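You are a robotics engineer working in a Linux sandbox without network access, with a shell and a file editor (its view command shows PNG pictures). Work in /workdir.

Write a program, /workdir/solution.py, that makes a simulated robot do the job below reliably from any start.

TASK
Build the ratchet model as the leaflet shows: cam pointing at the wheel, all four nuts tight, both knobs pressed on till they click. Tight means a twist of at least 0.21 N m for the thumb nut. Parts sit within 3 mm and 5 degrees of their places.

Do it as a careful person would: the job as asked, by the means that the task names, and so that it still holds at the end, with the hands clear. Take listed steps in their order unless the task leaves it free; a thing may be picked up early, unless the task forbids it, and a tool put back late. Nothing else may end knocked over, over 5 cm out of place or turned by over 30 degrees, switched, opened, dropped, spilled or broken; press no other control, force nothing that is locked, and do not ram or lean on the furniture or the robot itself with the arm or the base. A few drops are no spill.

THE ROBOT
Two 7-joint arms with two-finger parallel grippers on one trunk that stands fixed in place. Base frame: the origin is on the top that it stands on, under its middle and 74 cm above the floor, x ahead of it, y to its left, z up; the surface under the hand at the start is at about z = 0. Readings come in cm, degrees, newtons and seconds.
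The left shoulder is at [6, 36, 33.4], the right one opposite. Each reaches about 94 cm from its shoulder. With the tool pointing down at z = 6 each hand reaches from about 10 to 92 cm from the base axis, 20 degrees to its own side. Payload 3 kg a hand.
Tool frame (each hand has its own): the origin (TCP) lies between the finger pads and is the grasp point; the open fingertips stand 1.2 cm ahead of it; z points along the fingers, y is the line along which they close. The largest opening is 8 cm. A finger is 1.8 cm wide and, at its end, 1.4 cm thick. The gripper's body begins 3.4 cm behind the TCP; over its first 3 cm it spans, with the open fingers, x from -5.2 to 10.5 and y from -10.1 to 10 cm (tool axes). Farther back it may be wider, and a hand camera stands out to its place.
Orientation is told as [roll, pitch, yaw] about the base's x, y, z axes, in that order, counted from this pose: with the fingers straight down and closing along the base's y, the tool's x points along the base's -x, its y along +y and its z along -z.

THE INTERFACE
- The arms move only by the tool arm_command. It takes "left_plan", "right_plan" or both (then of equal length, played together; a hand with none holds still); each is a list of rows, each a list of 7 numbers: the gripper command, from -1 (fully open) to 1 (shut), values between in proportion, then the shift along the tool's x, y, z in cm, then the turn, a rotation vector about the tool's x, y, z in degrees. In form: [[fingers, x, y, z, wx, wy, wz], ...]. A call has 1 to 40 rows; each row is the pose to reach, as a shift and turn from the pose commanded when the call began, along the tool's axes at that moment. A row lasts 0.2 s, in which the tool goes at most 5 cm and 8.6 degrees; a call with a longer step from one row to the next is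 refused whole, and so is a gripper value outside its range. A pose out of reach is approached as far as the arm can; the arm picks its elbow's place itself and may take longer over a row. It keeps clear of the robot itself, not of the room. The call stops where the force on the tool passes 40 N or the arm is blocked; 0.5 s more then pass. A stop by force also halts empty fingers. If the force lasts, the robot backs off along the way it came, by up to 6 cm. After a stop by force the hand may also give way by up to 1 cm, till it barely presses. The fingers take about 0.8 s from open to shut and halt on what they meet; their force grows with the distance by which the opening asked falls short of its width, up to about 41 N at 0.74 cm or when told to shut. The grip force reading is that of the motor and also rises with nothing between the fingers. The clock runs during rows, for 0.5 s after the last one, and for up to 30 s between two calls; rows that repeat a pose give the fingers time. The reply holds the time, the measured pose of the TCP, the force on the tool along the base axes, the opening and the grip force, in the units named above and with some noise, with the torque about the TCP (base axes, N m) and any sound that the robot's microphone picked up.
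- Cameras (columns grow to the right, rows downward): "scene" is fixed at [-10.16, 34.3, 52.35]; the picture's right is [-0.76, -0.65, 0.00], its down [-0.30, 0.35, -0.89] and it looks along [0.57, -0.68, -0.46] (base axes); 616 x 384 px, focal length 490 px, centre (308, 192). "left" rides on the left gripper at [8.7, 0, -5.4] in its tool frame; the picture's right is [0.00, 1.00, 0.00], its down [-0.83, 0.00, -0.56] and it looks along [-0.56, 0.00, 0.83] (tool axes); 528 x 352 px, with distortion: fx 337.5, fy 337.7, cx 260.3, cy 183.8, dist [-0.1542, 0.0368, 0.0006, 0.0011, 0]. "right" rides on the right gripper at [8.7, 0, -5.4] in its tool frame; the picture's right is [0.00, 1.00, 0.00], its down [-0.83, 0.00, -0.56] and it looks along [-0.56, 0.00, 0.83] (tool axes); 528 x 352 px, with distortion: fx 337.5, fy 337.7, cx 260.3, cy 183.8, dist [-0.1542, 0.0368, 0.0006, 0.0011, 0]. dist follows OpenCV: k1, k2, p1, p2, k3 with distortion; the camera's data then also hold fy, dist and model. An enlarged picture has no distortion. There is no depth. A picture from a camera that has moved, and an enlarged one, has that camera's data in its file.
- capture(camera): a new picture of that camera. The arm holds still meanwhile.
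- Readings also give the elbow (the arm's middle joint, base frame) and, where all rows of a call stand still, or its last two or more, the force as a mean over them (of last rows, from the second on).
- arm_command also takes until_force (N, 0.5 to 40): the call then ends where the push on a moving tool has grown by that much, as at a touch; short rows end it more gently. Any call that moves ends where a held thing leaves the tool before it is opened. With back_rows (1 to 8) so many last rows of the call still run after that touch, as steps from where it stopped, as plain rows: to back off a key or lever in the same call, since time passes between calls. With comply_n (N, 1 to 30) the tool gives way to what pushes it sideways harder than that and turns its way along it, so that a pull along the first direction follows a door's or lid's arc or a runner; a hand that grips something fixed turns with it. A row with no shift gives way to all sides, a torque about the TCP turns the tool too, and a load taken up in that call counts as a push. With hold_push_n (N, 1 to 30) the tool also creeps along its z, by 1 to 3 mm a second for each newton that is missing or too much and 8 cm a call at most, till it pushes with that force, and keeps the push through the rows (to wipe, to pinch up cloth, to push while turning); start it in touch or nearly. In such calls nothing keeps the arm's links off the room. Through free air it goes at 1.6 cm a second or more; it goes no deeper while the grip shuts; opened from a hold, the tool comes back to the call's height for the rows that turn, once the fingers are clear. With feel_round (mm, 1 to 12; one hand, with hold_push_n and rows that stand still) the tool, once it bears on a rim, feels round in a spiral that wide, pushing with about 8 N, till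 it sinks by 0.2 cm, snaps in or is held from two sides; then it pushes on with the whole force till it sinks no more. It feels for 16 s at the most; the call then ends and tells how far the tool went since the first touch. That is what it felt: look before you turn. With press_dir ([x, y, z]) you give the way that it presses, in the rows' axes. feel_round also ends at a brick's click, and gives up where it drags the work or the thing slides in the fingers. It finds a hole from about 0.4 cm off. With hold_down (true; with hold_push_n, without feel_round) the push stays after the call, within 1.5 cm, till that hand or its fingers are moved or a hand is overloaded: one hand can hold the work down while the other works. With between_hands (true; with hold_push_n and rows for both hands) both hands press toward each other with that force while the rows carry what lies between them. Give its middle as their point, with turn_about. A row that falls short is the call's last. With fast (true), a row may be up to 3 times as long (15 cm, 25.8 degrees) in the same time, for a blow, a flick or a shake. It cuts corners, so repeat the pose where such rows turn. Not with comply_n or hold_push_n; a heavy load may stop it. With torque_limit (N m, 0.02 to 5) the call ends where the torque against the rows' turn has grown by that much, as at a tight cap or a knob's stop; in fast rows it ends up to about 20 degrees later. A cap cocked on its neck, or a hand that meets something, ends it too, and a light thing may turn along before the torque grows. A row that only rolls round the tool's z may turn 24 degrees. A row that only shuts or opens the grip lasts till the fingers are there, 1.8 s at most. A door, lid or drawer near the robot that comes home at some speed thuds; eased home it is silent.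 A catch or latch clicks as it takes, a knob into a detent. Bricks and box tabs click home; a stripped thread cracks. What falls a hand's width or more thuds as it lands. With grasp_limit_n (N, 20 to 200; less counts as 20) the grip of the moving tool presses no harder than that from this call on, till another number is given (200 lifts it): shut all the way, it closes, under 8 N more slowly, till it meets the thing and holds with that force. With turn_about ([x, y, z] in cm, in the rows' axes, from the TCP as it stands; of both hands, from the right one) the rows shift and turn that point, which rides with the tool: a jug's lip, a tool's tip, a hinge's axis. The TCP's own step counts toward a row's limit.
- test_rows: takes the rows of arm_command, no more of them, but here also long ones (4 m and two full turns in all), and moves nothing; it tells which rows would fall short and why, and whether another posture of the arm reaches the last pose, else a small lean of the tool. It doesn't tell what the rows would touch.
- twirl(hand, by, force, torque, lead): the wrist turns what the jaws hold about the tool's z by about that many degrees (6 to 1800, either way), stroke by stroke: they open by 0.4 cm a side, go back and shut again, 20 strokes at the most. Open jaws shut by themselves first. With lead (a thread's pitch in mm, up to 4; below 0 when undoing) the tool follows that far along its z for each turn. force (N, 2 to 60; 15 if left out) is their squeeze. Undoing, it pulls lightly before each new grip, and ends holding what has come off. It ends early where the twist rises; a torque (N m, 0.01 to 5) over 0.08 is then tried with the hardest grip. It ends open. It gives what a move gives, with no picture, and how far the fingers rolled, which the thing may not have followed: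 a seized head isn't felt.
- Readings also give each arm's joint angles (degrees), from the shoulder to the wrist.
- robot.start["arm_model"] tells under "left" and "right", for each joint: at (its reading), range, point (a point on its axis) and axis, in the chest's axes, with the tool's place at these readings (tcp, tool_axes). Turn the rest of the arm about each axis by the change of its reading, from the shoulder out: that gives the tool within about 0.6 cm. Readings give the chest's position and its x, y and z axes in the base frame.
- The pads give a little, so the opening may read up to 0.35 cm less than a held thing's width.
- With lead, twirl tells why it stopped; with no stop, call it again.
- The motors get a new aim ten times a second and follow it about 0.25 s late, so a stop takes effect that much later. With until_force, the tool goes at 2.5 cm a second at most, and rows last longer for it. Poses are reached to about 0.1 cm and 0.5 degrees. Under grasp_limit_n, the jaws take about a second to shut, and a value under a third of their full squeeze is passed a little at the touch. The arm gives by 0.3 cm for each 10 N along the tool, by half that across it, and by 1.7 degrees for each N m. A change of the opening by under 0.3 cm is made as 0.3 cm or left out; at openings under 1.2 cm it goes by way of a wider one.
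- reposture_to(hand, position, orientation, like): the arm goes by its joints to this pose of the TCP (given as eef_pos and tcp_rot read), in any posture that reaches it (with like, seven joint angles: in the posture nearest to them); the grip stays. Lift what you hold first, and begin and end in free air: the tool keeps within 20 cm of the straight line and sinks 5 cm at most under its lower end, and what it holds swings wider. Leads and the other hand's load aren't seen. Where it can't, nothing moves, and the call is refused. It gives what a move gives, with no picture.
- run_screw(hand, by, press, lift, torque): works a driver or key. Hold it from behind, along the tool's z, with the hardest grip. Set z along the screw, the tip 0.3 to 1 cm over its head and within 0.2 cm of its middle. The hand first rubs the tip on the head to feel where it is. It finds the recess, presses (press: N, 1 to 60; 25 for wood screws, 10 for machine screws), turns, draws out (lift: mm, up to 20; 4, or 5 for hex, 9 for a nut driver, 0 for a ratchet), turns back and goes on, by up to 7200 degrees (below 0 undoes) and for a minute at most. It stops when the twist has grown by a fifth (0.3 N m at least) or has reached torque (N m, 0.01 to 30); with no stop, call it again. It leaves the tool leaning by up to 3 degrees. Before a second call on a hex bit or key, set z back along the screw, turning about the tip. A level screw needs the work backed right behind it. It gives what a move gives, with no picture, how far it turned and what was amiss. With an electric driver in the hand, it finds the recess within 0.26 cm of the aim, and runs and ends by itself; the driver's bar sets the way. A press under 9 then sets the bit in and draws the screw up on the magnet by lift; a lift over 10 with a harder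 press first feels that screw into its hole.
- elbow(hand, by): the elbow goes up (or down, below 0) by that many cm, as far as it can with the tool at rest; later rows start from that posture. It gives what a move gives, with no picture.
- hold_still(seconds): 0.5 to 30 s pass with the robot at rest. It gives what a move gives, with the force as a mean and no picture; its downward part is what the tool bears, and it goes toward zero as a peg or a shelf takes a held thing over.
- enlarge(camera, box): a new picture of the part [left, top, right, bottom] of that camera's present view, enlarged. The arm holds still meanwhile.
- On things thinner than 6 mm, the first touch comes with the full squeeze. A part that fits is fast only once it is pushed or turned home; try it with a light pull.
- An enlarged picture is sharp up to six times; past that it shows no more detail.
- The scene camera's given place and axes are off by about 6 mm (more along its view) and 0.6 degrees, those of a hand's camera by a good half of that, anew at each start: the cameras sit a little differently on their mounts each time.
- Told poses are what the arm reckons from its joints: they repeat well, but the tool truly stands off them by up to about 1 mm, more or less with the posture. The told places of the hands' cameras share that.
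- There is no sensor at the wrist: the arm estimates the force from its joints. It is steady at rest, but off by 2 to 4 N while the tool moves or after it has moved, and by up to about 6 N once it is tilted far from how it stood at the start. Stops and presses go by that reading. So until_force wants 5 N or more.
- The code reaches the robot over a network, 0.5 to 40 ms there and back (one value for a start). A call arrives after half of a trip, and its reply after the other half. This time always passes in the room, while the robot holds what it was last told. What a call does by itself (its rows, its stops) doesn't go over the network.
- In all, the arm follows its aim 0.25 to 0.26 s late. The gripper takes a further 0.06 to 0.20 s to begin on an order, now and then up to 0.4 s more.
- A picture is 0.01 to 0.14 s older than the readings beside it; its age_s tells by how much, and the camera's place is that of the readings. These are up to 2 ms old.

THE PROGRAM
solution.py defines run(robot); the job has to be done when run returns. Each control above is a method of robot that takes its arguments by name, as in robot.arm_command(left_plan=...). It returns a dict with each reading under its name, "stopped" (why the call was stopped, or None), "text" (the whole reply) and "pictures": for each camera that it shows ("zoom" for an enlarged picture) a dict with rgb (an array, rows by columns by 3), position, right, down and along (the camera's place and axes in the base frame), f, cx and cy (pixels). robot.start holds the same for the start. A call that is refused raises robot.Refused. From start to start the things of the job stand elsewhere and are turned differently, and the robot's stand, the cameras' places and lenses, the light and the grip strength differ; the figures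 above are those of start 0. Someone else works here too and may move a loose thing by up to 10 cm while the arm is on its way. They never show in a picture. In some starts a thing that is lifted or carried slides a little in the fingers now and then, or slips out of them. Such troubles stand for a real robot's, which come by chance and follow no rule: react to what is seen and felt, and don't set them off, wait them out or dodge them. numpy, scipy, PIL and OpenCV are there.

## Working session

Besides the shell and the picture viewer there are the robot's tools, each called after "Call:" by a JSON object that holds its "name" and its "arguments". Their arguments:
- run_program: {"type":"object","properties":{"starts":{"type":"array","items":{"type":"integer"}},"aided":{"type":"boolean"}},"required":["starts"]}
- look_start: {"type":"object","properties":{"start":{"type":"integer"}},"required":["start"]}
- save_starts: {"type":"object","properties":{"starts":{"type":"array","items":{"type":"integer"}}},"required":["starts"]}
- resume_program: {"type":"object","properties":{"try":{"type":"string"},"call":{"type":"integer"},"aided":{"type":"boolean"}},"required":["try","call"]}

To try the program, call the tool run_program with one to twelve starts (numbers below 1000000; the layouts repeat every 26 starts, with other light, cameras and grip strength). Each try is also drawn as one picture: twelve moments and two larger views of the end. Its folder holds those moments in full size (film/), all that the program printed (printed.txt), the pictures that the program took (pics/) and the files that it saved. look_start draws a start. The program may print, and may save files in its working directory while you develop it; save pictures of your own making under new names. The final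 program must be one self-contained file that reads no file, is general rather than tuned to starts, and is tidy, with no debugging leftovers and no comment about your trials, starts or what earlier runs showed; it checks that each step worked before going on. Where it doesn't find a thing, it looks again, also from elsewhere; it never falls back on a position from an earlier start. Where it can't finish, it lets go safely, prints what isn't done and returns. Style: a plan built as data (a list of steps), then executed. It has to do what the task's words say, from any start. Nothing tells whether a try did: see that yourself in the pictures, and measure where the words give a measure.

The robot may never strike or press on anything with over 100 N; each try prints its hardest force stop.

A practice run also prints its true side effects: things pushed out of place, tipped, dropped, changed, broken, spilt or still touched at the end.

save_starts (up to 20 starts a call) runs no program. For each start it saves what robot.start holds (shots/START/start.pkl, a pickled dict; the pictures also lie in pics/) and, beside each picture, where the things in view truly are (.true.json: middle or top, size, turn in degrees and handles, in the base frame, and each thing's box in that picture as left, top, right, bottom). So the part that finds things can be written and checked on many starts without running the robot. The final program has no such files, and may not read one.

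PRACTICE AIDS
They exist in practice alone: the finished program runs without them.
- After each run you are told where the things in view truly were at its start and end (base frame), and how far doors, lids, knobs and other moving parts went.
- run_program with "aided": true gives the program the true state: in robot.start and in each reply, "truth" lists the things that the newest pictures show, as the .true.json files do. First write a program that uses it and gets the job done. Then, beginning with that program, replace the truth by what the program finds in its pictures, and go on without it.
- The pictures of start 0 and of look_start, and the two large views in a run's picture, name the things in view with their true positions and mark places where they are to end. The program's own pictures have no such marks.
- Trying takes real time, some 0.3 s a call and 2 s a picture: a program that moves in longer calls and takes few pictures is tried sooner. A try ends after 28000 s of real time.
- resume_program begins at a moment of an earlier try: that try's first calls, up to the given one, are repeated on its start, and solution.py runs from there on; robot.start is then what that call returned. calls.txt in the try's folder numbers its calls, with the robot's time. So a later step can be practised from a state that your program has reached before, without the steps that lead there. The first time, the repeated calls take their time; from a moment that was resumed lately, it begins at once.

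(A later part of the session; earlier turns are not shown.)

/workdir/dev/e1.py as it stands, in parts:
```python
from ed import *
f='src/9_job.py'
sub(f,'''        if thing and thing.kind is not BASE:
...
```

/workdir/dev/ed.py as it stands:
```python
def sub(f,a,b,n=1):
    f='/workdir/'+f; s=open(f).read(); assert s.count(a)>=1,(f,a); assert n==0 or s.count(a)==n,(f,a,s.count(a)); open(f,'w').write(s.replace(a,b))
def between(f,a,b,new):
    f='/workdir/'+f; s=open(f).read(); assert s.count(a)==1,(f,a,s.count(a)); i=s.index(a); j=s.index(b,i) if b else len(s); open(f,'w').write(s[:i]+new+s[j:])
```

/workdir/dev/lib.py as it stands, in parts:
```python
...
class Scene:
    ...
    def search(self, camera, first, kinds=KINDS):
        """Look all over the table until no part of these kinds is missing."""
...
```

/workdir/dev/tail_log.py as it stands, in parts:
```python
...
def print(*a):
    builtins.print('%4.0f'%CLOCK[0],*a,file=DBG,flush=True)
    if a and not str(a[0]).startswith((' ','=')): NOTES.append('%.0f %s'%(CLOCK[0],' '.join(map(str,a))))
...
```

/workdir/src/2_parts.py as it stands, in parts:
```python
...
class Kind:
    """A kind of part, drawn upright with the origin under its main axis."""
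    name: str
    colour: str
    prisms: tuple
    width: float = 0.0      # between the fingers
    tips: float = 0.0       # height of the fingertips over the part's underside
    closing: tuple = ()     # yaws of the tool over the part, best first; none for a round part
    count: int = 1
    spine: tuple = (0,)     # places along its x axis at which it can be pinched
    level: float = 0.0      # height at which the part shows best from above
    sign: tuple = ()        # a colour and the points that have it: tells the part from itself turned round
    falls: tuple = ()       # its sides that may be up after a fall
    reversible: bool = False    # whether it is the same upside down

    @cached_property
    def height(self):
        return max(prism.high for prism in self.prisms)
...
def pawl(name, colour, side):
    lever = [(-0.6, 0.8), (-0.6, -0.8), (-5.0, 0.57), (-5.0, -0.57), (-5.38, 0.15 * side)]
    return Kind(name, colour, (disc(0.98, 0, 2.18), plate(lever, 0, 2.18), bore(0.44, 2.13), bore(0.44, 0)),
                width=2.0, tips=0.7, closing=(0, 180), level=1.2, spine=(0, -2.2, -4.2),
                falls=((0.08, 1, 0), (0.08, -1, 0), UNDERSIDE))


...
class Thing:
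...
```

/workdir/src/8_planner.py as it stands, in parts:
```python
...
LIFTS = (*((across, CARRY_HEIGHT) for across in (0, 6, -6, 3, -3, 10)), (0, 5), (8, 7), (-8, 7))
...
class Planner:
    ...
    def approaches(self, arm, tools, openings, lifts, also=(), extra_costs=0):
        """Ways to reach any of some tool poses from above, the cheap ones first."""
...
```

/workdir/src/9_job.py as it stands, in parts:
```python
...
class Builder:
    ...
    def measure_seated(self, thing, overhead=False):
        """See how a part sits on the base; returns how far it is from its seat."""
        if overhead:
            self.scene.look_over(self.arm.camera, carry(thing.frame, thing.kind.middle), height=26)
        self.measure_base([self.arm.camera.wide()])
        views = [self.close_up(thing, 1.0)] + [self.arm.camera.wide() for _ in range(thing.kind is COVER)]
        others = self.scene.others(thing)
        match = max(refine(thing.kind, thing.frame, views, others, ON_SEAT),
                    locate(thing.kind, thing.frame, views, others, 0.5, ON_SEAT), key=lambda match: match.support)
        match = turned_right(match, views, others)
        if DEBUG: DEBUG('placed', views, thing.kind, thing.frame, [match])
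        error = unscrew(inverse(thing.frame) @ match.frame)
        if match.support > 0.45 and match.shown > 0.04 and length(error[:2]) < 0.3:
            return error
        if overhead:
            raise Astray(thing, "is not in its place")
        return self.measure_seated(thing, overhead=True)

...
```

```bash
cd /workdir; cat src/8_planner.py
```

```text
# ---------------------------------------------------------------- ways to take a thing and to put it down

CARRY_HEIGHT = 10.5    # of a part's underside above the table: clear of the studs and shafts
# ways out from a grasp, as (across the closing line, up); the later ones serve where there is no room for the first
LIFTS = (*((across, CARRY_HEIGHT) for across in (0, 6, -6, 3, -3, 10)), (0, 5), (8, 7), (-8, 7))
LEANS = (0, 12, -12, 24, -22, 36, -30, 45, 52, 58)
CRAMPED = 115    # a way that costs more is taken only if no lean gives a cheaper one


@dataclass
class Approach:
    """A pose at which the hand works, and the posture in free air from which the arm goes straight to it."""
    tool: np.ndarray
    joints: np.ndarray
    hover: np.ndarray
    lift: np.ndarray
    opening: float
    cost: float

    @property
    def height(self):
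        """Of the tool in free air."""
        return self.tool[2, 3] + self.lift[2]


@dataclass
class Way:
    """One hold that serves both to take a thing and to put it down.  A rough one turns the thing as it shuts."""
    arm: Arm
    thing: Thing
    take: Approach
    put: Approach
    rough: bool = False


def finger_depth(lean):
    """How far below the TCP the fingers reach when the tool leans about the closing line."""
    return FINGERTIP * np.cos(np.radians(lean)) + 0.9 * np.abs(np.sin(np.radians(lean)))


def grip_for(kind, yaw, lean):
    """The tool's pose in a part's frame, with the fingertips at their height."""
    return upright(0, 0, kind.tips + finger_depth(lean), yaw) @ pose(axes=turn("y", lean) @ FINGERS_DOWN)


def turned_round(kind, frame):
    """The poses that are as good as this one for a part of this kind."""
    return [frame] if kind.closing else [frame @ upright(0, 0, 0, yaw) for yaw in range(0, 360, 15)]


def stances(arms, leans):
    """Pairs of an arm and a lean: upright before leaning, the first arm before the second."""
    return sorted(itertools.product(arms, leans), key=lambda pair: abs(pair[1]) + 20 * arms.index(pair[0]))


def lifts_from(frame):
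    """Straight ways up from a part's place: to the height of carrying, or for a high place to a little less."""
    return [(0, CARRY_HEIGHT - less - frame[2, 3]) for less in ((0, 1, 1.8) if frame[2, 3] > 5 else (0,))]


def release_opening(kind):
    return kind.width + 0.45


class Planner:
    """Finds ways for a hand to come down on one thing and on the place where it is to go."""

    def __init__(self, room, thing):
        room.update([thing])
        self.room, self.thing, self.kind = room, thing, thing.kind
        self.others = [other for other in room.things if other is not thing]
        self.feet = np.vstack([GUARDS[GUARD_LINK == 0] + (x, y, 0.1, 0) for x, y in SHOULDERS.values()])
        self.near, self.wide = grown(room.fixtures, 0.25), grown(room.fixtures, 1)

    def hand_costs(self, tools, opening, also=()):
        """For each tool pose: 0 where the hand has room, more where it is cramped, inf where it does not fit."""
        hand = guards_at(opening)[GUARD_LINK == HAND]

        def costs_of(tools):
            points = carry(tools, hand_points(opening))
            walls = self.room.to_walls(points).min(1)
            if length(tools[:, :2, 3]).min() < 25:
                walls = np.minimum(walls, 0.5 + ball_gaps(points, np.zeros(points.shape[1]), MAST[:22, :3], MAST[:22, 3]))
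            near, wide = ((points[..., 2] - at_cells(heights, points)).min(1) for heights in (self.near, self.wide))
            gaps = np.where((walls < 0.6) | (near < 0.15), 0, to_shoulder(tools).clip(None, 1))
            for thing in (*self.others, *also):
                close = (gaps > 0.15) & (length(tools[:, :2, 3] - thing.frame[:2, 3]) < thing.kind.extent + 16)
                gaps[close] = np.minimum(gaps[close], thing.clearance(points[close]).min(1))
            return np.where(gaps > 0.15, 10.0 * (walls < 1.6) + 10.0 * (wide < 0.15) + 20 * (1 - gaps), np.inf)

        def to_shoulder(tools):
            return ball_gaps(carry(tools, hand[:, :3]), hand[:, 3], self.feet[:, :3], self.feet[:, 3]) - 0.1

        tools = np.reshape(tools, (-1, 4, 4))
        costs, free = np.full(len(tools), np.inf), in_pieces(to_shoulder, tools, 2000) > 0.15
        costs[free] = in_pieces(costs_of, tools[free], 72)
        return costs

    def approaches(self, arm, tools, openings, lifts, also=(), extra_costs=0):
        """Ways to reach any of some tool poses from above, the cheap ones first."""
        tools = np.array(tools)
        fits = np.array([self.hand_costs(tools, opening, also) + 4 * rank for rank, opening in enumerate(openings)]) + extra_costs
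        for failed in arm.failed:
            unlike = np.abs((tools - failed) * (2, 2, 2, 0.3)).max((1, 2))
            fits += np.where(unlike > 0.2, 20 * (1 - unlike).clip(0), np.inf)
        order = np.argsort(fits.min(0))[:np.isfinite(fits.min(0)).sum()]
        for batch in (order[start:start + 24] for start in range(0, min(len(order), 720), 24)):
            postures = [arm.chain.postures(tool) for tool in tools[batch]]
            joints, which = np.vstack(postures), np.repeat(batch, list(map(len, postures)))
            roomy = arm.roomy(joints)
            joints, which = joints[roomy], which[roomy]
            for rank, (across, up) in enumerate(lifts if roomy.any() else ()):
                shifts = across * np.cross(tools[which, :3, 1], (0, 0, 1)) + (0, 0, up)
                hovers, costs = arm.rises(joints, shifts)
                costs = costs + fits.min(0)[which] + 8 * rank
                bests = (np.where(which == index, costs, np.inf).argmin() for index in set(which[costs < np.inf]))
                for k in sorted(bests, key=lambda k: costs[k]):
                    tool, opening = tools[which[k]], openings[fits[:, which[k]].argmin()]
                    steps = np.outer((0.12, 0.25, 0.45, 0.7, 1), shifts[k])
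                    if self.hand_costs(pose(steps) @ tool, opening, also).max() < np.inf and (not across or self.clears(steps)):
                        yield Approach(tool, joints[k], hovers[k], shifts[k], opening, costs[k])

    def clears(self, shifts):
        """Whether the thing, so shifted, stays clear of the others."""
        points = carry(self.thing.frame, self.kind.corners) + shifts[:, None]
        return all(thing.clearance(points).min() > 0.4 for thing in self.others)

    def puts(self, arm, grip, goals, facing=None):
        """Ways to bring the thing to any of some goals; with the camera towards a point, if one is given."""
        tools = np.array([frame @ grip for goal in goals for frame in turned_round(self.kind, goal)])
        costs = 0 if facing is None else 10 + (tools[:, :2, 0] * (facing - tools[:, :2, 3])).sum(1)
        return self.approaches(arm, tools, [release_opening(self.kind)], lifts_from(goals[0]), (), costs)

    def ways(self, arms, start, goals, leans=LEANS, facing=None):
        """Proper holds that take the thing from a pose to any of some goals, best first."""
        kind, openings = self.kind, (self.kind.width + 1.6, self.kind.width + 0.8)
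        for yaws in [kind.closing] if kind.closing else [(0,), (5, 10)]:
            found = []
            for arm, lean in stances(arms, leans):
                for rank, grip in enumerate(grip_for(kind, yaw, lean) for yaw in yaws):
                    tools = [frame @ grip for frame in turned_round(kind, start)]
                    takes = list(itertools.islice(self.approaches(arm, tools, openings, LIFTS, [Thing(kind, start)], 0.6 * rank), 3))
                    put = first(self.puts(arm, grip, goals, None if kind.closing else facing)) if takes else None
                    found += [Way(arm, self.thing, take, put) for take in takes if put]
                found.sort(key=lambda way: way.take.cost + way.put.cost)
                while found and found[0].take.cost + found[0].put.cost < CRAMPED:
                    yield found.pop(0)
            yield from found

    def sweep(self, arm):
        """An upright hold on a round thing from which the hand can turn far, and how far it can."""
        grip, opening, angles = grip_for(self.kind, 0, 0), self.kind.width + 0.8, np.arange(-155.0, 156, 5)
        tools, options = [frame @ grip for frame in turned_round(self.kind, self.thing.frame)], []
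        for approach in self.approaches(arm, tools, [opening], lifts_from(self.thing.frame)):
            turns = angles[angles >= approach.joints[6]] - approach.joints[6]
            joints = approach.joints + turns[:, None] * np.eye(7)[6]
            free = arm.gap(joints, working=True, other=arm.other.rest) > 0.7
            free &= self.hand_costs(arm.chain.tool(joints), opening) < np.inf
            stroke = turns[np.logical_and.accumulate(free)].max(initial=0)
            options += [(approach.cost + 6000 / stroke, approach, stroke)] if stroke > 60 else []
        return min(options, key=lambda option: option[0], default=None)

    def pinches(self, headings, count=30000):
        """Holds picked at random on the thing as it lies: the tool poses, the points pinched, and how poor each hold is."""
        kind, frame, random = self.kind, self.thing.frame, self.room.random
        leans, heights = random.uniform(-42, 62, count), random.uniform(0.4, kind.height - 0.35, count)
        axes = turn("yz", np.c_[leans, random.choice(headings, count)]) @ FINGERS_DOWN
        anchors = carry(frame, np.c_[random.choice(kind.spine, count), np.zeros(count), heights])
        offsets = random.uniform((-0.7, -3, -0.3), (0.7, 3, 0.9), (count, 3))
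        offsets[::2, 1] = 0
        places = anchors - (axes @ offsets[..., None])[..., 0]
        places[:, 2] = np.maximum(places[:, 2], lowest(frame, kind.corners).clip(0) + 0.22 + finger_depth(leans))
        across, aside, ahead = ((anchors - places)[:, None] @ axes)[:, 0].T
        inside = np.minimum(0.9 - np.abs(across), FINGERTIP - ahead)    # how far within the pads the point lies
        widths = in_pieces(lambda lines: np.ptp(lines @ kind.corners.T, axis=1), axes[:, :, 1] @ frame[:3, :3], 2000)
        costs = (30 * (0.8 - inside).clip(0) + (2 + 2 * anchors[:, 2]) * np.abs(aside) + 0.1 * np.abs(leans)
                 + 2 * length(anchors - self.thing.centre) + 2 * (widths - widths.min()))
        return pose(places, axes)[inside > 0.25], anchors[inside > 0.25], costs[inside > 0.25]

    def rough_ways(self, arms, spots, headings=range(360), swing=0):
        """Holds at any turn and off the middle: the shutting fingers pull the thing in.

        On the way to one of the spots it may be swung about the closing line, towards upright."""
        (tools, anchors, costs), random = self.pinches(headings), self.room.random
        swings = random.choice((1, -1), len(tools)) * swing * random.uniform(0.85, 1, len(tools))
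        swung = pose(axes=Rotation.from_rotvec(tools[:, :3, 1] * swings[:, None], degrees=True).as_matrix()) @ pose(-anchors)
        ends, frames = swung @ tools, swung @ self.thing.frame
        ends[:, :3, 3] -= ends[:, :3, 1] * (ends[:, :3, 1] * ends[:, :3, 3]).sum(1)[:, None]
        ends[:, 2, 3] -= in_pieces(lambda some: lowest(some, self.kind.corners), frames, 2000)
        drops = (0.2 - in_pieces(lowest_of_hand, ends, 2000)).clip(0)
        ends[:, 2, 3] += drops
        askew = np.abs(tilt_of(frames) - (tilt_of(self.thing.frame) - swing))
        costs = costs + 20 * drops + askew
        good = np.flatnonzero((drops < 0.7) & (askew < 15) & ((costs < 42) | (not swing)))
        good = good[in_pieces(lowest_of_hand, tools[good], 2000) > 0.15]
        good = good[self.hand_costs(tools[good], 2.0) < np.inf]
        tools, ends, costs = tools[good], ends[good], costs[good]
        for arm in arms if len(good) else ():
            for take in itertools.islice(self.approaches(arm, tools, (3.2, 4.5, 6.2, OPEN), LIFTS, [self.thing], costs), 8):
                end = ends[np.abs(tools - take.tool).sum((1, 2)).argmin()]
                puts = (put for spot in spots for put in self.approaches(
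                    arm, [upright(*spot, yaw) @ end for yaw in range(0, 360, 15)], [max(take.opening, 4.5)], LIFTS[:1]))
                yield from (Way(arm, self.thing, take, put, rough=True) for put in itertools.islice(puts, 1))

    def rightings(self, arms):
        """Holds that take a toppled thing to a free spot and turn it towards upright, or at least get it into the open."""
        frame, spots = self.thing.frame, list(self.free_spots(arms))
        tilt = tilt_of(frame)
        if tilt < 35:
            yield from self.ways(arms, frame, [upright(*spot, yaw) for spot in spots[:3] for yaw in range(0, 360, 60)])
        if tilt < 150:
            heading = np.degrees(np.arctan2(frame[1, 2], frame[0, 2]))
            yield from self.rough_ways(arms, spots, (heading, heading + 180), min(tilt, 90))
        else:
            yield from self.rough_ways(arms, spots, yaw_of(frame) + np.arange(90, 450, 180 if self.kind.closing else 5), 90)
        yield from self.rough_ways(arms, spots)

    def slides(self, arms, count=1500):
        """Ways to reach into a corner, set one open finger on the thing and draw it out.

        Each is the arm, its approach outside the corner, and the shift from there to the thing."""
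        random, centre, lift = self.room.random, self.thing.centre, np.array([0, 0, 7.0])
        shifts = np.array([7 * turn("z", heading)[:, 0] for heading in range(0, 360, 10)])
        to_robot = np.min([length((centre + shifts)[:, :2] - foot) for foot in [(0, 0), *SHOULDERS.values()]], 0)
        shifts = shifts[np.argsort(-to_robot.clip(None, 24) - self.room.to_walls(centre + shifts).clip(None, 12))[:8]]
        shares = np.linspace(0.25, 1, 4)[:, None]
        shifts = [shift for shift in shifts if self.clears(shares * shift)]
        top = (*centre[:2], carry(self.thing.frame, self.kind.corners)[:, 2].max())
        for arm, _ in itertools.product(arms, range(60)):
            axes = turn("yxz", random.uniform((-15, -11, 0), (15, 11, 360), (count, 3))) @ FINGERS_DOWN
            tips = random.uniform((-0.6, 4.3, FINGERTIP), (0.6, 4.9, FINGERTIP), (count, 3))
            tips[::2, 1] *= -1
            tools = pose(top, axes) @ pose(-tips)
            tools = tools[(lowest_of_hand(tools) > 0.4) & (self.hand_costs(tools, OPEN) < np.inf)]
            for tool in tools[:10]:
                joints = arm.chain.postures(tool)
                joints = joints[arm.roomy(joints)]
                for shift in shifts if len(joints) else ():
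                    path, possible = arm.chain.follow(joints, shift)
                    hovers, costs = arm.rises(path[-1], lift)
                    gaps = arm.gap(path, working=True, other=arm.other.rest).min(0) * possible * (costs < np.inf)
                    best, way_out = gaps.argmax(), np.vstack([shares * shift, shift + shares * lift])
                    if gaps[best] > 0.3 and self.hand_costs(pose(way_out) @ tool, OPEN).max() < np.inf:
                        yield arm, Approach(pose(shift) @ tool, path[-1, best], hovers[best], lift, OPEN, -gaps[best]), -shift

    def free_spots(self, arms, reserved=False):
        """Places on the table with room for the thing and for a hand, the most open one first."""
        heights = np.maximum(self.room.heights([self.thing]), reserved * np.float32(BASE.height))
        clear, open_above = (ndimage.distance_transform_edt(heights <= limit) * CELL for limit in (0, 4.5))
        clear = clear - max(self.kind.extent, self.kind.height * self.thing.toppled)
        robot = np.min([length(MAP[..., :2] - foot) for foot in [(0, 0)] + [arm.chain.foot[:2, 3] for arm in arms]], 0)
        scores = np.minimum.reduce([4 * clear, open_above, self.room.to_walls(MAP), robot - 11]).clip(None, 12)
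        scores -= 0.05 * length(MAP[..., :2] - (34, -25)) + 99 * ((clear < 1) | (scores < 3) | (MAP[..., 0] < 14))
        for _ in range(6):
            spot = MAP[np.unravel_index(scores.argmax(), CELLS)]
            if scores.max() > -50:
                yield spot
            scores[length(MAP - spot) < 8] = -99

    def stops(self, arms, goal, leans, reserved=False):
        """For some free spots: the poses on each from which a hold takes the thing to its goal, if it has one."""
        for spot in self.free_spots(arms, reserved):
            frames = [upright(*spot, yaw) for yaw in range(0, 360, 30 if self.kind.closing else 360)]
            if frames := [frame for frame in frames if goal is None or any(self.ways(arms, frame, [goal], leans))]:
                yield frames

    def relays(self, arms, goal, leans, reserved=False):
        """Holds that take the thing to a stop on the way to its goal."""
        spots = []
        for frames in itertools.islice(self.stops(arms, goal, leans, reserved), 3):
            spots.append(frames[0][:3, 3])
            yield from self.ways(arms, self.thing.frame, frames)
        yield from self.rough_ways(arms, spots) if spots else ()


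# ---------------------------------------------------------------- drawing the base out to where the hands can work on it

GRIP_ON_POSTS = [(*MAIN_POST, FACE + 1.6)] + [(*stud, FACE + 5.8) for stud in STUDS]
# places on the base, and how far from a shoulder they must be for the work on them
ROOM_FOR_WORKS, ROOM_FOR_SPACERS, ROOM_FOR_NUTS = (PAWL_PINS + BLOCK_PINS + [MAIN_POST], 21.0), (STUDS, 19.5), (STUDS, 22.5)
POST_OPENING = 3.0
GYRATION = 66.0    # cm squared: how the base's friction is spread, and so how readily it turns when it is drawn


@dataclass
class Haul:
    """A straight pull on one of the base's posts."""
    arm: Arm
    post: np.ndarray
    take: Approach
    shift: np.ndarray
    swept: np.ndarray     # the cells of the map that it needs free
    blockers: list


def crowding(room, arms, frames, need, spare=0.0):
    """For each pose of the base: by how many cm some places on it are too near the robot's body or the fixed things."""
    places, radius = need
    places = np.array([carry(frame, [(*place, 0) for place in places]) for frame in frames])
    shoulders = np.min([length(places[..., :2] - arm.chain.foot[:2, 3]) for arm in arms], 0)
    tall = np.minimum(at_cells(ndimage.distance_transform_edt(room.fixtures < 9) * CELL, places), room.to_walls(places) - 6)
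    room_left = np.min([shoulders - radius, length(places) - min(radius - 4, 15.5), tall - 7], 0)
    return (spare - room_left).clip(0).sum(1)


def drawn_along(frame, post, way, distance):
    """The poses that the base takes, cm by cm, when one of its posts is drawn along a direction."""
    frames = [frame]
    for _ in range(distance):
        place = carry(frames[-1], post) * (1, 1, 0)
        lever = place[:2] - frames[-1][:2, 3]
        spin = np.degrees((lever[0] * way[1] - lever[1] * way[0]) / (GYRATION + lever @ lever))
        frames.append(upright(*place + way, spin) @ pose(-place) @ frames[-1])
    return frames


def hauls(room, arms, base, need):
    """Pulls that bring the base nearer to meeting a need for room, best first."""
    planner, slab, options = Planner(room, base), BASE.prisms[0], []
    rim = np.vstack([np.linspace(a, b, 8) for a, b in zip(slab.corners([0]), np.roll(slab.corners([0]), 1, 0))])
    outlines = [np.vstack([carry(thing.frame, prism.corners([0])) for prism in thing.kind.prisms]) for thing in planner.others]
    points, firsts = np.vstack(outlines), np.cumsum([0] + list(map(len, outlines)))[:-1]
    for post, heading in itertools.product(np.array(GRIP_ON_POSTS), range(0, 360, 15)):
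        way = turn("z", heading)[:, 0]
        frames = drawn_along(base.frame, post, way, 14)
        gaps = np.array([length((np.abs(carry(inverse(frame), points)[:, :2]) - slab.outline[0]).clip(0)) for frame in frames])
        gaps = np.minimum.reduceat(gaps, firsts, axis=1)
        blocking = np.logical_or.accumulate(gaps < np.minimum(gaps[0] - 0.3, 2.5 + 0.1 * np.arange(15)[:, None]))
        stuck = np.logical_or.accumulate([at_cells(planner.wide, carry(frame, rim)).any() for frame in frames])
        pushed = max(0, (base.frame[:3, :3] @ post) @ -way)
        options += [(blocking[n] @ [2.5 + 0.6 * thing.kind.extent for thing in planner.others] + (0.3 + 0.05 * pushed) * n, post, heading, frames[:n + 1], blocking[n])
                    for n in range(2, 15) if not stuck[n]]
    ends = [option[3][-1] for option in options] + [base.frame]
    now, later = (crowding(room, arms, ends, need, spare=1.2) for need in (need, ROOM_FOR_NUTS))
    costs = 8 * now[:-1] + 0.6 * later[:-1].clip(None, 20) + 3 * (later[:-1] > 1) + [option[0] for option in options]
    for index in (index for index in np.argsort(costs)[:200] if now[index] < 0.7 * now[-1]):
        _, post, heading, frames, blocking = options[index]
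        shift, blockers = (len(frames) - 1) * turn("z", heading)[:, 0], list(itertools.compress(planner.others, blocking))
        planner.others = [thing for thing in room.things if thing is not base and thing not in blockers]
        tools = [upright(*carry(base.frame, post), heading + side) @ pose(axes=FINGERS_DOWN) for side in (90, 270)]
        tools = [tool for tool in tools if all(
            planner.hand_costs(pose(share * shift) @ tool, POST_OPENING, [Thing(BASE, frame)]) < np.inf
            for share, frame in zip(np.linspace(0, 1, len(frames)), frames))]
        for arm in arms if tools else ():
            for take in planner.approaches(arm, tools, [POST_OPENING], [(0, CARRY_HEIGHT + 1 - post[2])], [base]):
                path, possible = arm.chain.follow(take.joints[None], shift)
                if (possible and arm.gap(path, working=True, other=arm.other.rest).min() > 0.5
                        and arm.rises(path[-1], take.lift)[1] < np.inf):
                    swept = np.max([outline_mask(Thing(BASE, frame), slab)[0] for frame in frames], 0)
                    yield Haul(arm, post, take, shift, grown(swept, 4), blockers)
        planner.others = [thing for thing in room.things if thing is not base]
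```

```bash
cd /workdir/dev; cat > _a.py <<'E'
import re,glob,numpy as np
np.set_printoptions(precision=1,suppress=True,linewidth=200)
rows=[]
num=lambda s:[float(x) for x in re.findall(r'-?\d+\.?\d*',s)]
for f in sorted(glob.glob('/workdir/runs/0[56]*_start*/dbg.txt')):
    cur=None
    for l in open(f):
        m=re.search(r'\d+ (hover|grasp|hold|placed) (green pawl|red pawl) \[(.*?)\] d \[(.*?)\] (\S+)/(\S+) T \[(.*?)\] (\S+) t(\S+)',l)
        if not m: continue
        tag,k,p,d,sup,sh,T,ty,t=m.groups(); p=num(p); d=num(d)
        e=(p[3]-float(ty)+180)%360-180
        if tag=='grasp': cur=dict(run=f[14:-8],k=k,g=e,holds=[])
        elif tag=='hold' and cur: cur['holds'].append((float(sh),float(sup),d[3],e,float(t)))
        elif tag=='placed' and cur and cur['holds']: cur['pl']=(d[3],e,float(t)); rows.append(cur); cur=None
print(len(rows))
for lo,hi in ((0,.5),(.5,2)):
    R=[r for r in rows if lo<r['holds'][0][0]<=hi and len(r['holds'])>=2]
    tot=np.array([sum(h[2] for h in r['holds'] if h[1]>.7) for r in R]); e=np.array([r['holds'][-1][3]-r['g'] for r in R])
    print('shown',lo,hi,len(R),'total corr rms %.1f'%np.sqrt((tot**2).mean()),'err after rms %.1f'%np.sqrt((e**2).mean()),'err w/o corr rms %.1f'%np.sqrt(((e-tot)**2).mean()))
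    print(' corr',tot); print(' err ',e); print(' nocorr',e-tot); print(' tilt',np.array([r['holds'][-1][4] for r in R]))
E
python3 _a.py
```

```text
166
shown 0 0.5 70 total corr rms 1.3 err after rms 1.7 err w/o corr rms 1.7
 corr [-0.8  1.3  1.   0.   1.7 -1.  -0.1 -0.2  0.8 -0.8 -1.  -0.8 -1.1  0.1  0.7  0.5  0.8 -0.3  0.3 -0.3 -0.3  1.5 -0.4  0.7 -1.9  0.  -0.7 -0.9 -0.  -1.4 -1.2  0.3  2.1  0.8 -1.1 -0.5 -0.6 -0.8  0.4
 -1.2  0.1  0.  -0.8  1.2 -0.  -2.1 -1.  -1.4  0.3  1.1  0.  -1.5 -0.8 -0.1 -1.3 -1.   0.1  0.3  2.   0.   0.  -1.2  2.  -1.1 -0.3 -7.   1.4 -1.   1.2 -0. ]
 err  [-0.9  1.1  1.   0.3 -0.7  2.6  0.4  1.6 -0.3 -2.1  0.  -0.8 -0.6 -0.9 -0.8 -0.5  0.7  0.4 -0.3  1.3 -1.3  2.6 -1.6  0.6  1.3  0.6  0.9  0.  -0.1 -1.3  1.6  1.5  0.2  0.8 -0.8 -0.5  0.1  1.2 -0.4
  6.6  0.6 -0.3  1.8 -1.4 -0.8  1.3  0.7 -0.1  1.7  0.   2.4  0.5 -0.9  0.7  1.3 -0.1 -1.4 -1.   0.4 -2.2 -0.1 -0.4  1.1 -0.2  0.6 -7.6  2.4  0.   2.8  0.7]
 nocorr [-0.1 -0.2 -0.   0.3 -2.4  3.6  0.5  1.8 -1.1 -1.2  1.   0.   0.4 -1.1 -1.5 -1.  -0.1  0.7 -0.6  1.6 -1.   1.1 -1.2 -0.1  3.2  0.6  1.6  0.9 -0.1  0.1  2.8  1.2 -1.9 -0.   0.3 -0.1  0.7  1.9 -0.8
  7.9  0.5 -0.3  2.6 -2.7 -0.8  3.4  1.8  1.3  1.4 -1.   2.4  2.  -0.2  0.8  2.6  0.9 -1.5 -1.3 -1.5 -2.3 -0.2  0.8 -0.8  0.9  0.9 -0.6  1.1  1.   1.6  0.7]
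 tilt [0. 0. 0. 0. 0. 0. 0. 0. 0. 0. 0. 0. 0. 0. 0. 0. 0. 0. 0. 0. 0. 0. 0. 0. 0. 0. 0. 0. 0. 0. 0. 0. 0. 0. 0. 0. 0. 1. 0. 1. 2. 0. 0. 1. 0. 0. 0. 0. 0. 0. 0. 3. 2. 0. 0. 0. 0. 0. 0. 0. 0. 0. 1. 0. 0. 4.
 2. 0. 0. 4.]
shown 0.5 2 96 total corr rms 0.8 err after rms 0.7 err w/o corr rms 0.7
 corr [ 0.5 -0.4 -0.4  0.2 -0.6 -0.6  0.2  0.5 -0.1 -5.6  0.1 -0.1 -0.8 -0.7 -0.7  0.4  0.3  0.1  0.2 -0.7 -0.8 -0.4  0.   0.7  0.5  1.4 -0.5  0.3  0.3 -0.6  0.6  0.6 -0.5 -0.8  0.5 -1.2 -0.8  0.2  0.4
  0.3  0.5 -0.5  0.5  0.5 -0.2  0.1 -1.1 -0.8 -0.2 -0.9 -0.5 -0.1 -0.   0.4 -0.8  0.6 -0.3 -0.2 -0.  -0.6 -0.1 -0.4 -0.4  0.   0.4 -1.  -0.4  0.6  0.4  0.1 -0.4 -0.4  0.6  0.9 -0.3  0.1 -0.8  1.3
 -0.2 -0.5  0.9  0.5  0.3  0.4  0.   1.2  0.6  0.7  0.7  0.4  0.1 -0.5  0.1  0.8  1.1 -0.5]
 err  [-0.2  0.1  0.3 -0.3 -0.3 -0.3  0.2 -0.3  0.6 -5.5  0.2  0.2 -0.9 -0.5 -0.1 -0.2 -0.6  0.4  0.7  0.1 -0.7 -0.6  0.4  0.   0.7 -0.6 -0.6  0.1 -0.3  0.1  0.4  0.5 -0.4 -0.1 -0.   0.7 -0.1 -0.3  0.3
 -0.2 -0.3  0.4 -0.9  0.  -0.5 -0.7 -0.6  0.5 -0.1 -0.3 -0.1 -0.5 -0.8  0.4  0.3 -0.1 -0.2  0.2 -0.4  0.2  0.5  0.1  0.4 -0.6 -0.   0.  -0.6  0.   0.4  0.3  0.3  0.5 -0.9 -0.1  0.3  0.1  0.  -0.2
 -0.3  0.4  0.1 -0.1  0.4 -0.1  0.2  0.1 -0.2 -0.2 -0.2  0.1 -0.6  0.3  0.2  0.2  0.  -0. ]
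 nocorr [-0.6  0.5  0.7 -0.5  0.3  0.3 -0.1 -0.9  0.7  0.1  0.2  0.3 -0.1  0.2  0.6 -0.7 -0.9  0.3  0.5  0.8  0.  -0.2  0.3 -0.7  0.2 -2.  -0.1 -0.2 -0.5  0.7 -0.2 -0.1  0.2  0.6 -0.5  1.8  0.7 -0.5 -0.1
 -0.5 -0.8  0.9 -1.4 -0.5 -0.3 -0.8  0.5  1.3  0.1  0.6  0.5 -0.4 -0.8  0.   1.1 -0.7  0.1  0.4 -0.4  0.7  0.6  0.5  0.8 -0.7 -0.4  1.  -0.2 -0.6  0.   0.3  0.7  0.9 -1.5 -1.   0.6  0.   0.8 -1.5
 -0.1  0.9 -0.8 -0.7  0.1 -0.6  0.2 -1.  -0.8 -0.8 -0.9 -0.3 -0.7  0.9  0.1 -0.7 -1.1  0.5]
 tilt [0. 1. 2. 4. 0. 0. 0. 0. 0. 2. 0. 0. 0. 0. 0. 0. 0. 0. 0. 0. 0. 0. 0. 0. 0. 8. 0. 0. 0. 0. 0. 0. 0. 0. 0. 0. 4. 0. 0. 0. 0. 0. 0. 0. 0. 0. 0. 0. 1. 0. 0. 0. 0. 0. 0. 0. 0. 0. 0. 0. 0. 0. 0. 1. 0. 4.
 0. 0. 0. 2. 0. 0. 0. 0. 0. 0. 0. 0. 1. 0. 0. 0. 0. 2. 0. 3. 0. 0. 0. 1. 0. 0. 0. 0. 0. 5.]
```

```bash
cd /workdir/dev; cat > _a.py <<'E'
import re,glob,numpy as np,collections
np.set_printoptions(precision=2,suppress=True,linewidth=200)
num=lambda s:[float(x) for x in re.findall(r'-?\d+\.?\d*',s)]
S=collections.defaultdict(list)
for f in sorted(glob.glob('/workdir/runs/0[6]*_start*/dbg.txt')):
    down=None
    for l in open(f):
        m=re.search(r' down (-?\d+\.\d+)',l)
        if m: down=float(m.group(1))
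        if ' take ' in l: down=np.inf
        m=re.search(r'\d+ placed (.*?) \[(.*?)\] d \[(.*?)\] (\S+)/(\S+) (?:T \[(.*?)\] (\S+) t(\S+))?',l)
        if not m: continue
        k,p,d,sup,sh,T,ty,t=m.groups(); d=num(d)
        S[k].append((float(sup),d[2],float(sh)))
        if down is not None and down>0.3 or d[2]>0.2 or (t and t!='None' and float(t)>2): print(f[14:-8],l[:4],k,'felt',down,'seen',d[2],'yaw',d[3],sup,sh,'T',T and num(T)[2],t)
        down=None
for k,v in S.items():
    v=np.array(v); print(k,len(v),'sup',np.percentile(v[:,0],[0,2,10,50]),'z',np.percentile(v[:,1],[0,2,50,98,100]))
E
python3 _a.py
```

```text
061_start1  591 spacer felt 0.04 seen 0.26 yaw -0.42 0.96 0.65 T 3.5 0
061_start10  556 green pawl felt inf seen 0.33 yaw 0.12 0.91 0.75 T 2.7 0
061_start10  556 red pawl felt None seen 0.23 yaw -0.09 0.91 0.75 T 2.7 0
061_start10 2133 yellow knob felt 0.35 seen -0.26 yaw -7.86 0.83 1.00 T None None
061_start13  157 wheel felt 0.65 seen 0.02 yaw -2.85 0.87 1.00 T 5.1 0
061_start13  254 green pawl felt inf seen -0.31 yaw -0.03 0.97 0.43 T 2.7 0
061_start13  564 spacer felt 0.05 seen 0.28 yaw -1.81 0.91 0.68 T 3.5 0
061_start2  473 green pawl felt inf seen 0.03 yaw -0.41 0.83 0.47 T 2.7 0
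061_start2  564 green pawl felt inf seen -0.0 yaw 0.25 0.96 1.00 T 2.7 0
061_start21  315 red pawl felt None seen 0.32 yaw -0.64 0.87 0.74 T 2.7 0
061_start21  548 spacer felt 0.25 seen 0.74 yaw -4.0 0.97 0.38 T 3.5 0
061_start25  264 green pawl felt inf seen 0.01 yaw 3.11 0.95 0.73 T 2.7 0
061_start25  455 spacer felt 0.31 seen 0.6 yaw 6.17 0.98 0.41 T 3.5 0
061_start3  694 spacer felt 0.02 seen 0.23 yaw 3.55 0.94 0.65 T 3.5 0
061_start5  501 red pawl felt inf seen 0.0 yaw 0.0 0.00 0.00 T 2.7 0
061_start5  710 spacer felt 0.05 seen 0.32 yaw -0.01 0.93 0.68 T 3.5 0
061_start9  305 red pawl felt -0.04 seen 0.34 yaw 0.31 0.83 0.93 T 2.7 0
061_start9  415 spring block felt 0.01 seen 0.27 yaw -0.2 0.98 0.82 T 2.7 0
061_start9  590 spacer felt 4.52 seen 0.01 yaw -0.65 0.93 0.22 T 3.5 0
063_start0  160 bush felt 0.01 seen 0.03 yaw 4.98 1.00 0.64 T 2.1 180
063_start0  203 wheel felt 0.44 seen 0.04 yaw 0.09 0.81 1.00 T 5.1 0
063_start14  421 green pawl felt inf seen 0.13 yaw 0.35 0.95 0.75 T 2.7 0
063_start14 1676 red pawl felt inf seen 0.16 yaw -0.2 0.96 0.75 T 2.7 0
063_start15  661 spacer felt 0.09 seen 0.39 yaw 1.94 0.93 0.44 T 3.5 0
063_start15  694 spacer felt -0.03 seen 0.21 yaw -3.69 0.97 0.66 T 3.5 0
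063_start17  336 green pawl felt inf seen 0.2 yaw 0.5 0.97 0.75 T 2.7 0
063_start17  616 spacer felt 0.07 seen 0.24 yaw 0.04 1.00 0.64 T 3.5 0
063_start17  655 spacer felt -0.03 seen 0.27 yaw 7.82 0.99 0.68 T 3.5 0
063_start19  591 spacer felt 0.1 seen 0.26 yaw 2.18 0.85 0.68 T 3.5 0
063_start19 1499 yellow knob felt 0.41 seen -0.33 yaw -7.27 0.86 1.00 T None None
063_start20 1653 yellow knob felt 0.35 seen -0.25 yaw -1.71 0.75 1.00 T None None
063_start8 1009 spring block felt -0.01 seen 0.21 yaw 0.02 0.96 0.84 T 2.7 0
065_start34  374 spring block felt 0.04 seen 0.21 yaw 0.01 0.98 0.84 T 2.7 0
065_start37  647 green pawl felt inf seen 0.16 yaw 0.14 0.97 0.75 T 2.7 0
065_start39  248 green pawl felt inf seen 0.0 yaw 0.38 0.95 0.75 T 2.7 0
065_start40  132 bush felt 0.47 seen 0.0 yaw 0.96 0.92 0.64 T 2.1 0
065_start40  247 green pawl felt 0.79 seen 0.9 yaw 0.95 0.57 0.86 T 4.2 12
065_start40  476 green pawl felt inf seen 0.1 yaw 0.11 0.92 0.75 T 2.7 0
065_start40 1499 red pawl felt inf seen -0.01 yaw -0.03 0.90 0.69 T 2.7 0
065_start40 1560 red pawl felt inf seen -0.06 yaw -0.19 0.95 0.75 T 2.7 0
065_start43  326 green pawl felt inf seen 0.17 yaw -0.11 0.85 0.76 T 2.7 0
065_start43  326 red pawl felt None seen 0.34 yaw -0.88 0.92 0.74 T 2.7 0
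065_start44  700 red pawl felt None seen 0.21 yaw -0.66 0.85 0.68 T 2.7 0
065_start44  994 spacer felt 0.14 seen 0.3 yaw 1.88 0.99 0.68 T 3.5 0
065_start45  746 spacer felt 0.13 seen 0.29 yaw 7.96 0.88 0.65 T 3.5 0
065_start46  867 red pawl felt inf seen 0.14 yaw -0.24 0.87 0.75 T 2.7 0
065_start50  153 bush felt -0.02 seen 0.07 yaw -5.83 0.92 0.63 T 2.1 180
065_start50  820 red pawl felt None seen 0.69 yaw -0.25 1.00 0.30 T 2.7 0
068_start26  445 red pawl felt inf seen 0.0 yaw 0.64 0.94 0.87 T 2.7 0
068_start27  543 spacer felt 0.05 seen 0.31 yaw 2.47 0.94 0.69 T 3.5 0
068_start29  546 red pawl felt inf seen 0.1 yaw -0.59 0.86 0.76 T 2.7 0
068_start31  158 bush felt 1.69 seen 0.05 yaw 0.02 0.22 0.67 T 2.9 90
068_start31  165 bush felt None seen 0.1 yaw 0.0 0.15 0.66 T 2.9 90
068_start35  408 spring block felt 0.08 seen 0.22 yaw 0.14 0.98 0.81 T 2.7 0
068_start35  448 spacer felt 0.08 seen 0.4 yaw -2.52 0.79 0.70 T 3.5 0
068_start35  495 spacer felt -0.03 seen 0.32 yaw 0.59 0.92 0.57 T 3.5 0
068_start36  299 green pawl felt inf seen 0.11 yaw 0.16 0.95 0.75 T 2.7 0
068_start36  782 spacer felt 0.04 seen 0.34 yaw -3.0 0.86 0.74 T 3.5 0
068_start40  259 green pawl felt 1.01 seen 0.77 yaw 0.78 0.58 0.85 T 4.1 12
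068_start40  438 green pawl felt inf seen 0.05 yaw -0.2 0.97 0.75 T 2.7 0
068_start40  772 red pawl felt inf seen 0.0 yaw 0.0 0.00 0.05 T 2.7 0
068_start40  825 spring block felt -0.02 seen -0.02 yaw -0.38 0.95 1.00 T 2.7 180
068_start44  874 spacer felt 0.11 seen 0.33 yaw 1.83 1.00 0.68 T 3.5 0
068_start46  573 green pawl felt inf seen 0.0 yaw 0.0 0.00 0.00 T 2.7 0
068_start46  588 green pawl felt None seen 0.56 yaw 0.21 0.85 0.69 T 2.7 0
068_start46  741 green pawl felt inf seen -0.07 yaw 0.05 0.92 0.50 T 2.7 0
068_start46  893 green pawl felt inf seen 0.18 yaw 0.42 0.91 0.75 T 2.7 0
069_start41  911 spacer felt 0.09 seen 0.3 yaw -3.57 0.85 0.42 T 3.5 0
069_start42  268 red pawl felt 0.92 seen 0.27 yaw -1.64 0.55 1.00 T 4.2 12
069_start42  270 red pawl felt None seen 0.29 yaw -1.05 0.54 1.00 T 4.2 12
069_start42  311 cam felt 0.51 seen 0.05 yaw 1.09 0.93 0.88 T 4.5 0
069_start42  520 spacer felt 0.13 seen 0.28 yaw -0.82 0.99 0.67 T 3.5 0
069_start47  662 spacer felt 0.03 seen 0.29 yaw -2.07 0.98 0.71 T 3.5 0
069_start47  723 spacer felt 0.07 seen 0.26 yaw 0.71 1.00 0.60 T 3.5 0
069_start51  294 green pawl felt None seen 0.25 yaw 0.43 0.92 0.75 T 2.7 0
069_start51  294 red pawl felt None seen 0.28 yaw -0.21 0.95 0.75 T 2.7 0
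069_start51  430 red pawl felt inf seen -0.09 yaw -0.03 0.98 0.64 T 2.7 0
069_start51  714 spacer felt 0.21 seen 0.83 yaw -0.46 0.91 0.42 T 3.5 0
069_start52  408 red pawl felt inf seen -0.09 yaw 0.42 0.85 0.71 T 2.7 0
069_start52  622 spring block felt -0.08 seen 0.03 yaw -0.04 0.89 1.00 T 2.7 180
069_start56  566 red pawl felt inf seen 0.03 yaw -0.54 1.00 0.16 T 2.7 0
069_start57  826 spacer felt 0.09 seen 0.27 yaw -2.77 0.98 0.67 T 3.5 0
069_start59  230 green pawl felt 1.14 seen 0.33 yaw -0.45 0.58 1.00 T 4.1 12
069_start59  274 green pawl felt None seen 0.11 yaw 0.13 0.48 0.98 T 4.3 12
069_start59  282 green pawl felt None seen 0.85 yaw 0.49 0.70 0.69 T 4.3 12
069_start59  422 green pawl felt inf seen 0.1 yaw 0.1 0.95 0.75 T 2.7 0
069_start62  634 spacer felt 0.02 seen 0.36 yaw -2.19 0.95 0.68 T 3.5 0
069_start66  373 green pawl felt inf seen -0.03 yaw -1.43 0.87 0.76 T 2.7 0
069_start66  872 spring block felt -0.06 seen 0.01 yaw -0.16 0.99 0.83 T 2.7 180
069_start72  520 green pawl felt inf seen 0.05 yaw 0.02 0.90 0.75 T 2.7 0
069_start72  660 green pawl felt inf seen 0.01 yaw -0.27 0.80 0.21 T 2.7 0
069_start72  986 spacer felt 0.03 seen 0.22 yaw 18.85 0.97 0.65 T 3.5 0
bush 63 sup [0.15 0.38 0.92 0.96] z [-0.05 -0.05  0.03  0.09  0.1 ]
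wheel 61 sup [0.64 0.65 0.7  0.78] z [-0.08 -0.07  0.02  0.11  0.12]
green pawl 209 sup [0.   0.6  0.83 0.93] z [-0.31 -0.13 -0.02  0.33  0.9 ]
red pawl 251 sup [0.   0.   0.81 0.9 ] z [-0.31 -0.2  -0.02  0.28  0.69]
cam 149 sup [0.   0.   0.   0.93] z [-0.45 -0.34 -0.01  0.11  0.18]
spring block 117 sup [0.8  0.85 0.92 0.98] z [-0.06 -0.06  0.03  0.21  0.27]
spacer 223 sup [0.75 0.79 0.86 0.94] z [-0.16 -0.12  0.06  0.38  0.83]
cover 67 sup [0.78 0.79 0.81 0.85] z [-0.73 -0.54 -0.2  -0.02 -0.01]
thumb nut 426 sup [0.71 0.77 0.81 0.95] z [-0.07 -0.06 -0.01  0.05  0.09]
yellow knob 51 sup [0.75 0.81 0.83 0.91] z [-0.33 -0.26 -0.1  -0.02 -0.02]
purple knob 48 sup [0.61 0.62 0.69 0.75] z [-0.29 -0.25 -0.16  0.    0.02]
```

```bash
cd /workdir/dev; cat > _e.py <<'E'
from ed import *
sub('src/2_parts.py',"""    closing: tuple = ()     # yaws of the tool over the part, best first; none for a round part
""","""    closing: tuple = ()     # yaws of the tool over the part, best first; none for a round part
    penalty: float = 0.6    # for each step down that list
""")
sub('src/2_parts.py',"closing=(0, 180), level=1.2,","closing=(0, 180), penalty=35, level=1.2,")
sub('src/8_planner.py',"""                    takes = list(itertools.islice(self.approaches(arm, tools, openings, LIFTS, [Thing(kind, start)], 0.6 * rank), 3))
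""","""                    takes = self.approaches(arm, tools, openings, LIFTS, [Thing(kind, start)], kind.penalty * rank)
                    takes = list(itertools.islice(takes, 3))
""")
sub('src/9_job.py',"if match.support > 0.45 and match.shown > 0.04 and","if match.support > (0.68 if thing.proud > 0.6 else 0.45) and match.shown > 0.04 and")
E
python3 _e.py
cat > _a.py <<'E'
import re,glob,numpy as np,collections
np.set_printoptions(precision=2,suppress=True,linewidth=200)
for f in sorted(glob.glob('/workdir/runs/06[89]*_start*/dbg.txt')):
    out=[];g=[];cur=None
    for l in open(f):
        m=re.search(r'width \S+ (\S+)',l)
        if m: g.append(float(m.group(1)))
        if 'tighten' in l: cur=[];out.append(cur)
        m=re.search(r'twists (\S+)',l)
        if m: cur.append(float(m.group(1)))
    print(f[14:-8],'%.0f'%np.median(g),' | '.join('%.2f: '%c[0]+' '.join('%.2f'%(x-c[0]) for x in c[1:]) for c in out if c))
E
python3 _a.py
```

```text
068_start26 42 -0.04: 0.22 | -0.05: 0.17 | -0.13: 0.31 | -0.13: 0.24
068_start27 31 0.05: 0.19 | 0.02: 0.16 | 0.04: 0.16 | -0.01: 0.29
068_start28 35 0.09: 0.24 | 0.08: 0.26 | 0.09: 0.25 | 0.09: 0.23
068_start29 28 0.02: 0.14 | -0.01: 0.15 | -0.02: 0.19 | 0.02: 0.12
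068_start30 36 0.10: 0.21 | 0.10: 0.15 | 0.10: 0.18 | 0.09: 0.17
068_start31 27 
068_start35 38 -0.02: 0.20 | -0.07: 0.20 | -0.06: 0.24 | -0.01: 0.20
068_start36 39 -0.02: 0.24 | -0.05: 0.35 | 0.02: 0.27 | -0.00: 0.35
068_start38 42 -0.03: 0.21 | -0.09: 0.23 | -0.06: 0.20 | -0.05: 0.20
068_start40 33 -0.04: 0.19 | -0.04: 0.15 | -0.06: 0.17 | -0.05: 0.17
068_start44 38 0.04: 0.19 | 0.01: 0.16 | -0.09: 0.26 | 0.01: 0.25
068_start46 39 0.00: 0.18 | 0.09: 0.10 | -0.01: 0.24 | -0.07: 0.25
069_start41 26 -0.17: 0.20 | -0.17: 0.14 | -0.20: 0.16 | -0.22: 0.18
069_start42 30 -0.01: 0.19 | -0.01: 0.22 | -0.01: 0.22 | 0.01: 0.23
069_start47 32 0.03: 0.09 0.15 | 0.00: 0.16 | -0.02: 0.19 | -0.03: 0.24
069_start48 37 0.16: 0.15 | 0.11: 0.15 | 0.14: 0.17 | 0.15: 0.17
069_start51 25 0.07: 0.09 0.09 0.13 | 0.09: 0.13 | 0.11: 0.09 0.05 0.07 0.10 | 0.11: 0.09 0.09 0.12
069_start52 30 0.02: 0.13 | -0.01: 0.17 | -0.01: 0.12
069_start56 42 0.07: 0.31 | 0.08: 0.28 | 0.10: 0.28 | 0.14: 0.27
069_start57 32 -0.05: 0.24 | -0.00: 0.17 | 0.04: 0.10 0.19 | 0.10: 0.16
069_start59 36 0.18: 0.20 | 0.04: 0.24 | 0.16: 0.17 | 0.12: 0.24
069_start62 27 0.06: 0.21 | 0.07: 0.17 | 0.03: 0.17 | 0.02: 0.15
069_start66 25 -0.01: 0.05 0.06 0.01 0.09 0.09 0.10 | -0.04: 0.06 0.07 0.08 0.06 0.05 0.06 0.05 0.04 0.06 0.06 | -0.09: 0.11 | -0.11: 0.11 | -0.07: 0.14
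069_start72 36 0.00: 0.18 | 0.00: 0.15 | 0.03: 0.17 | -0.01: 0.17
```

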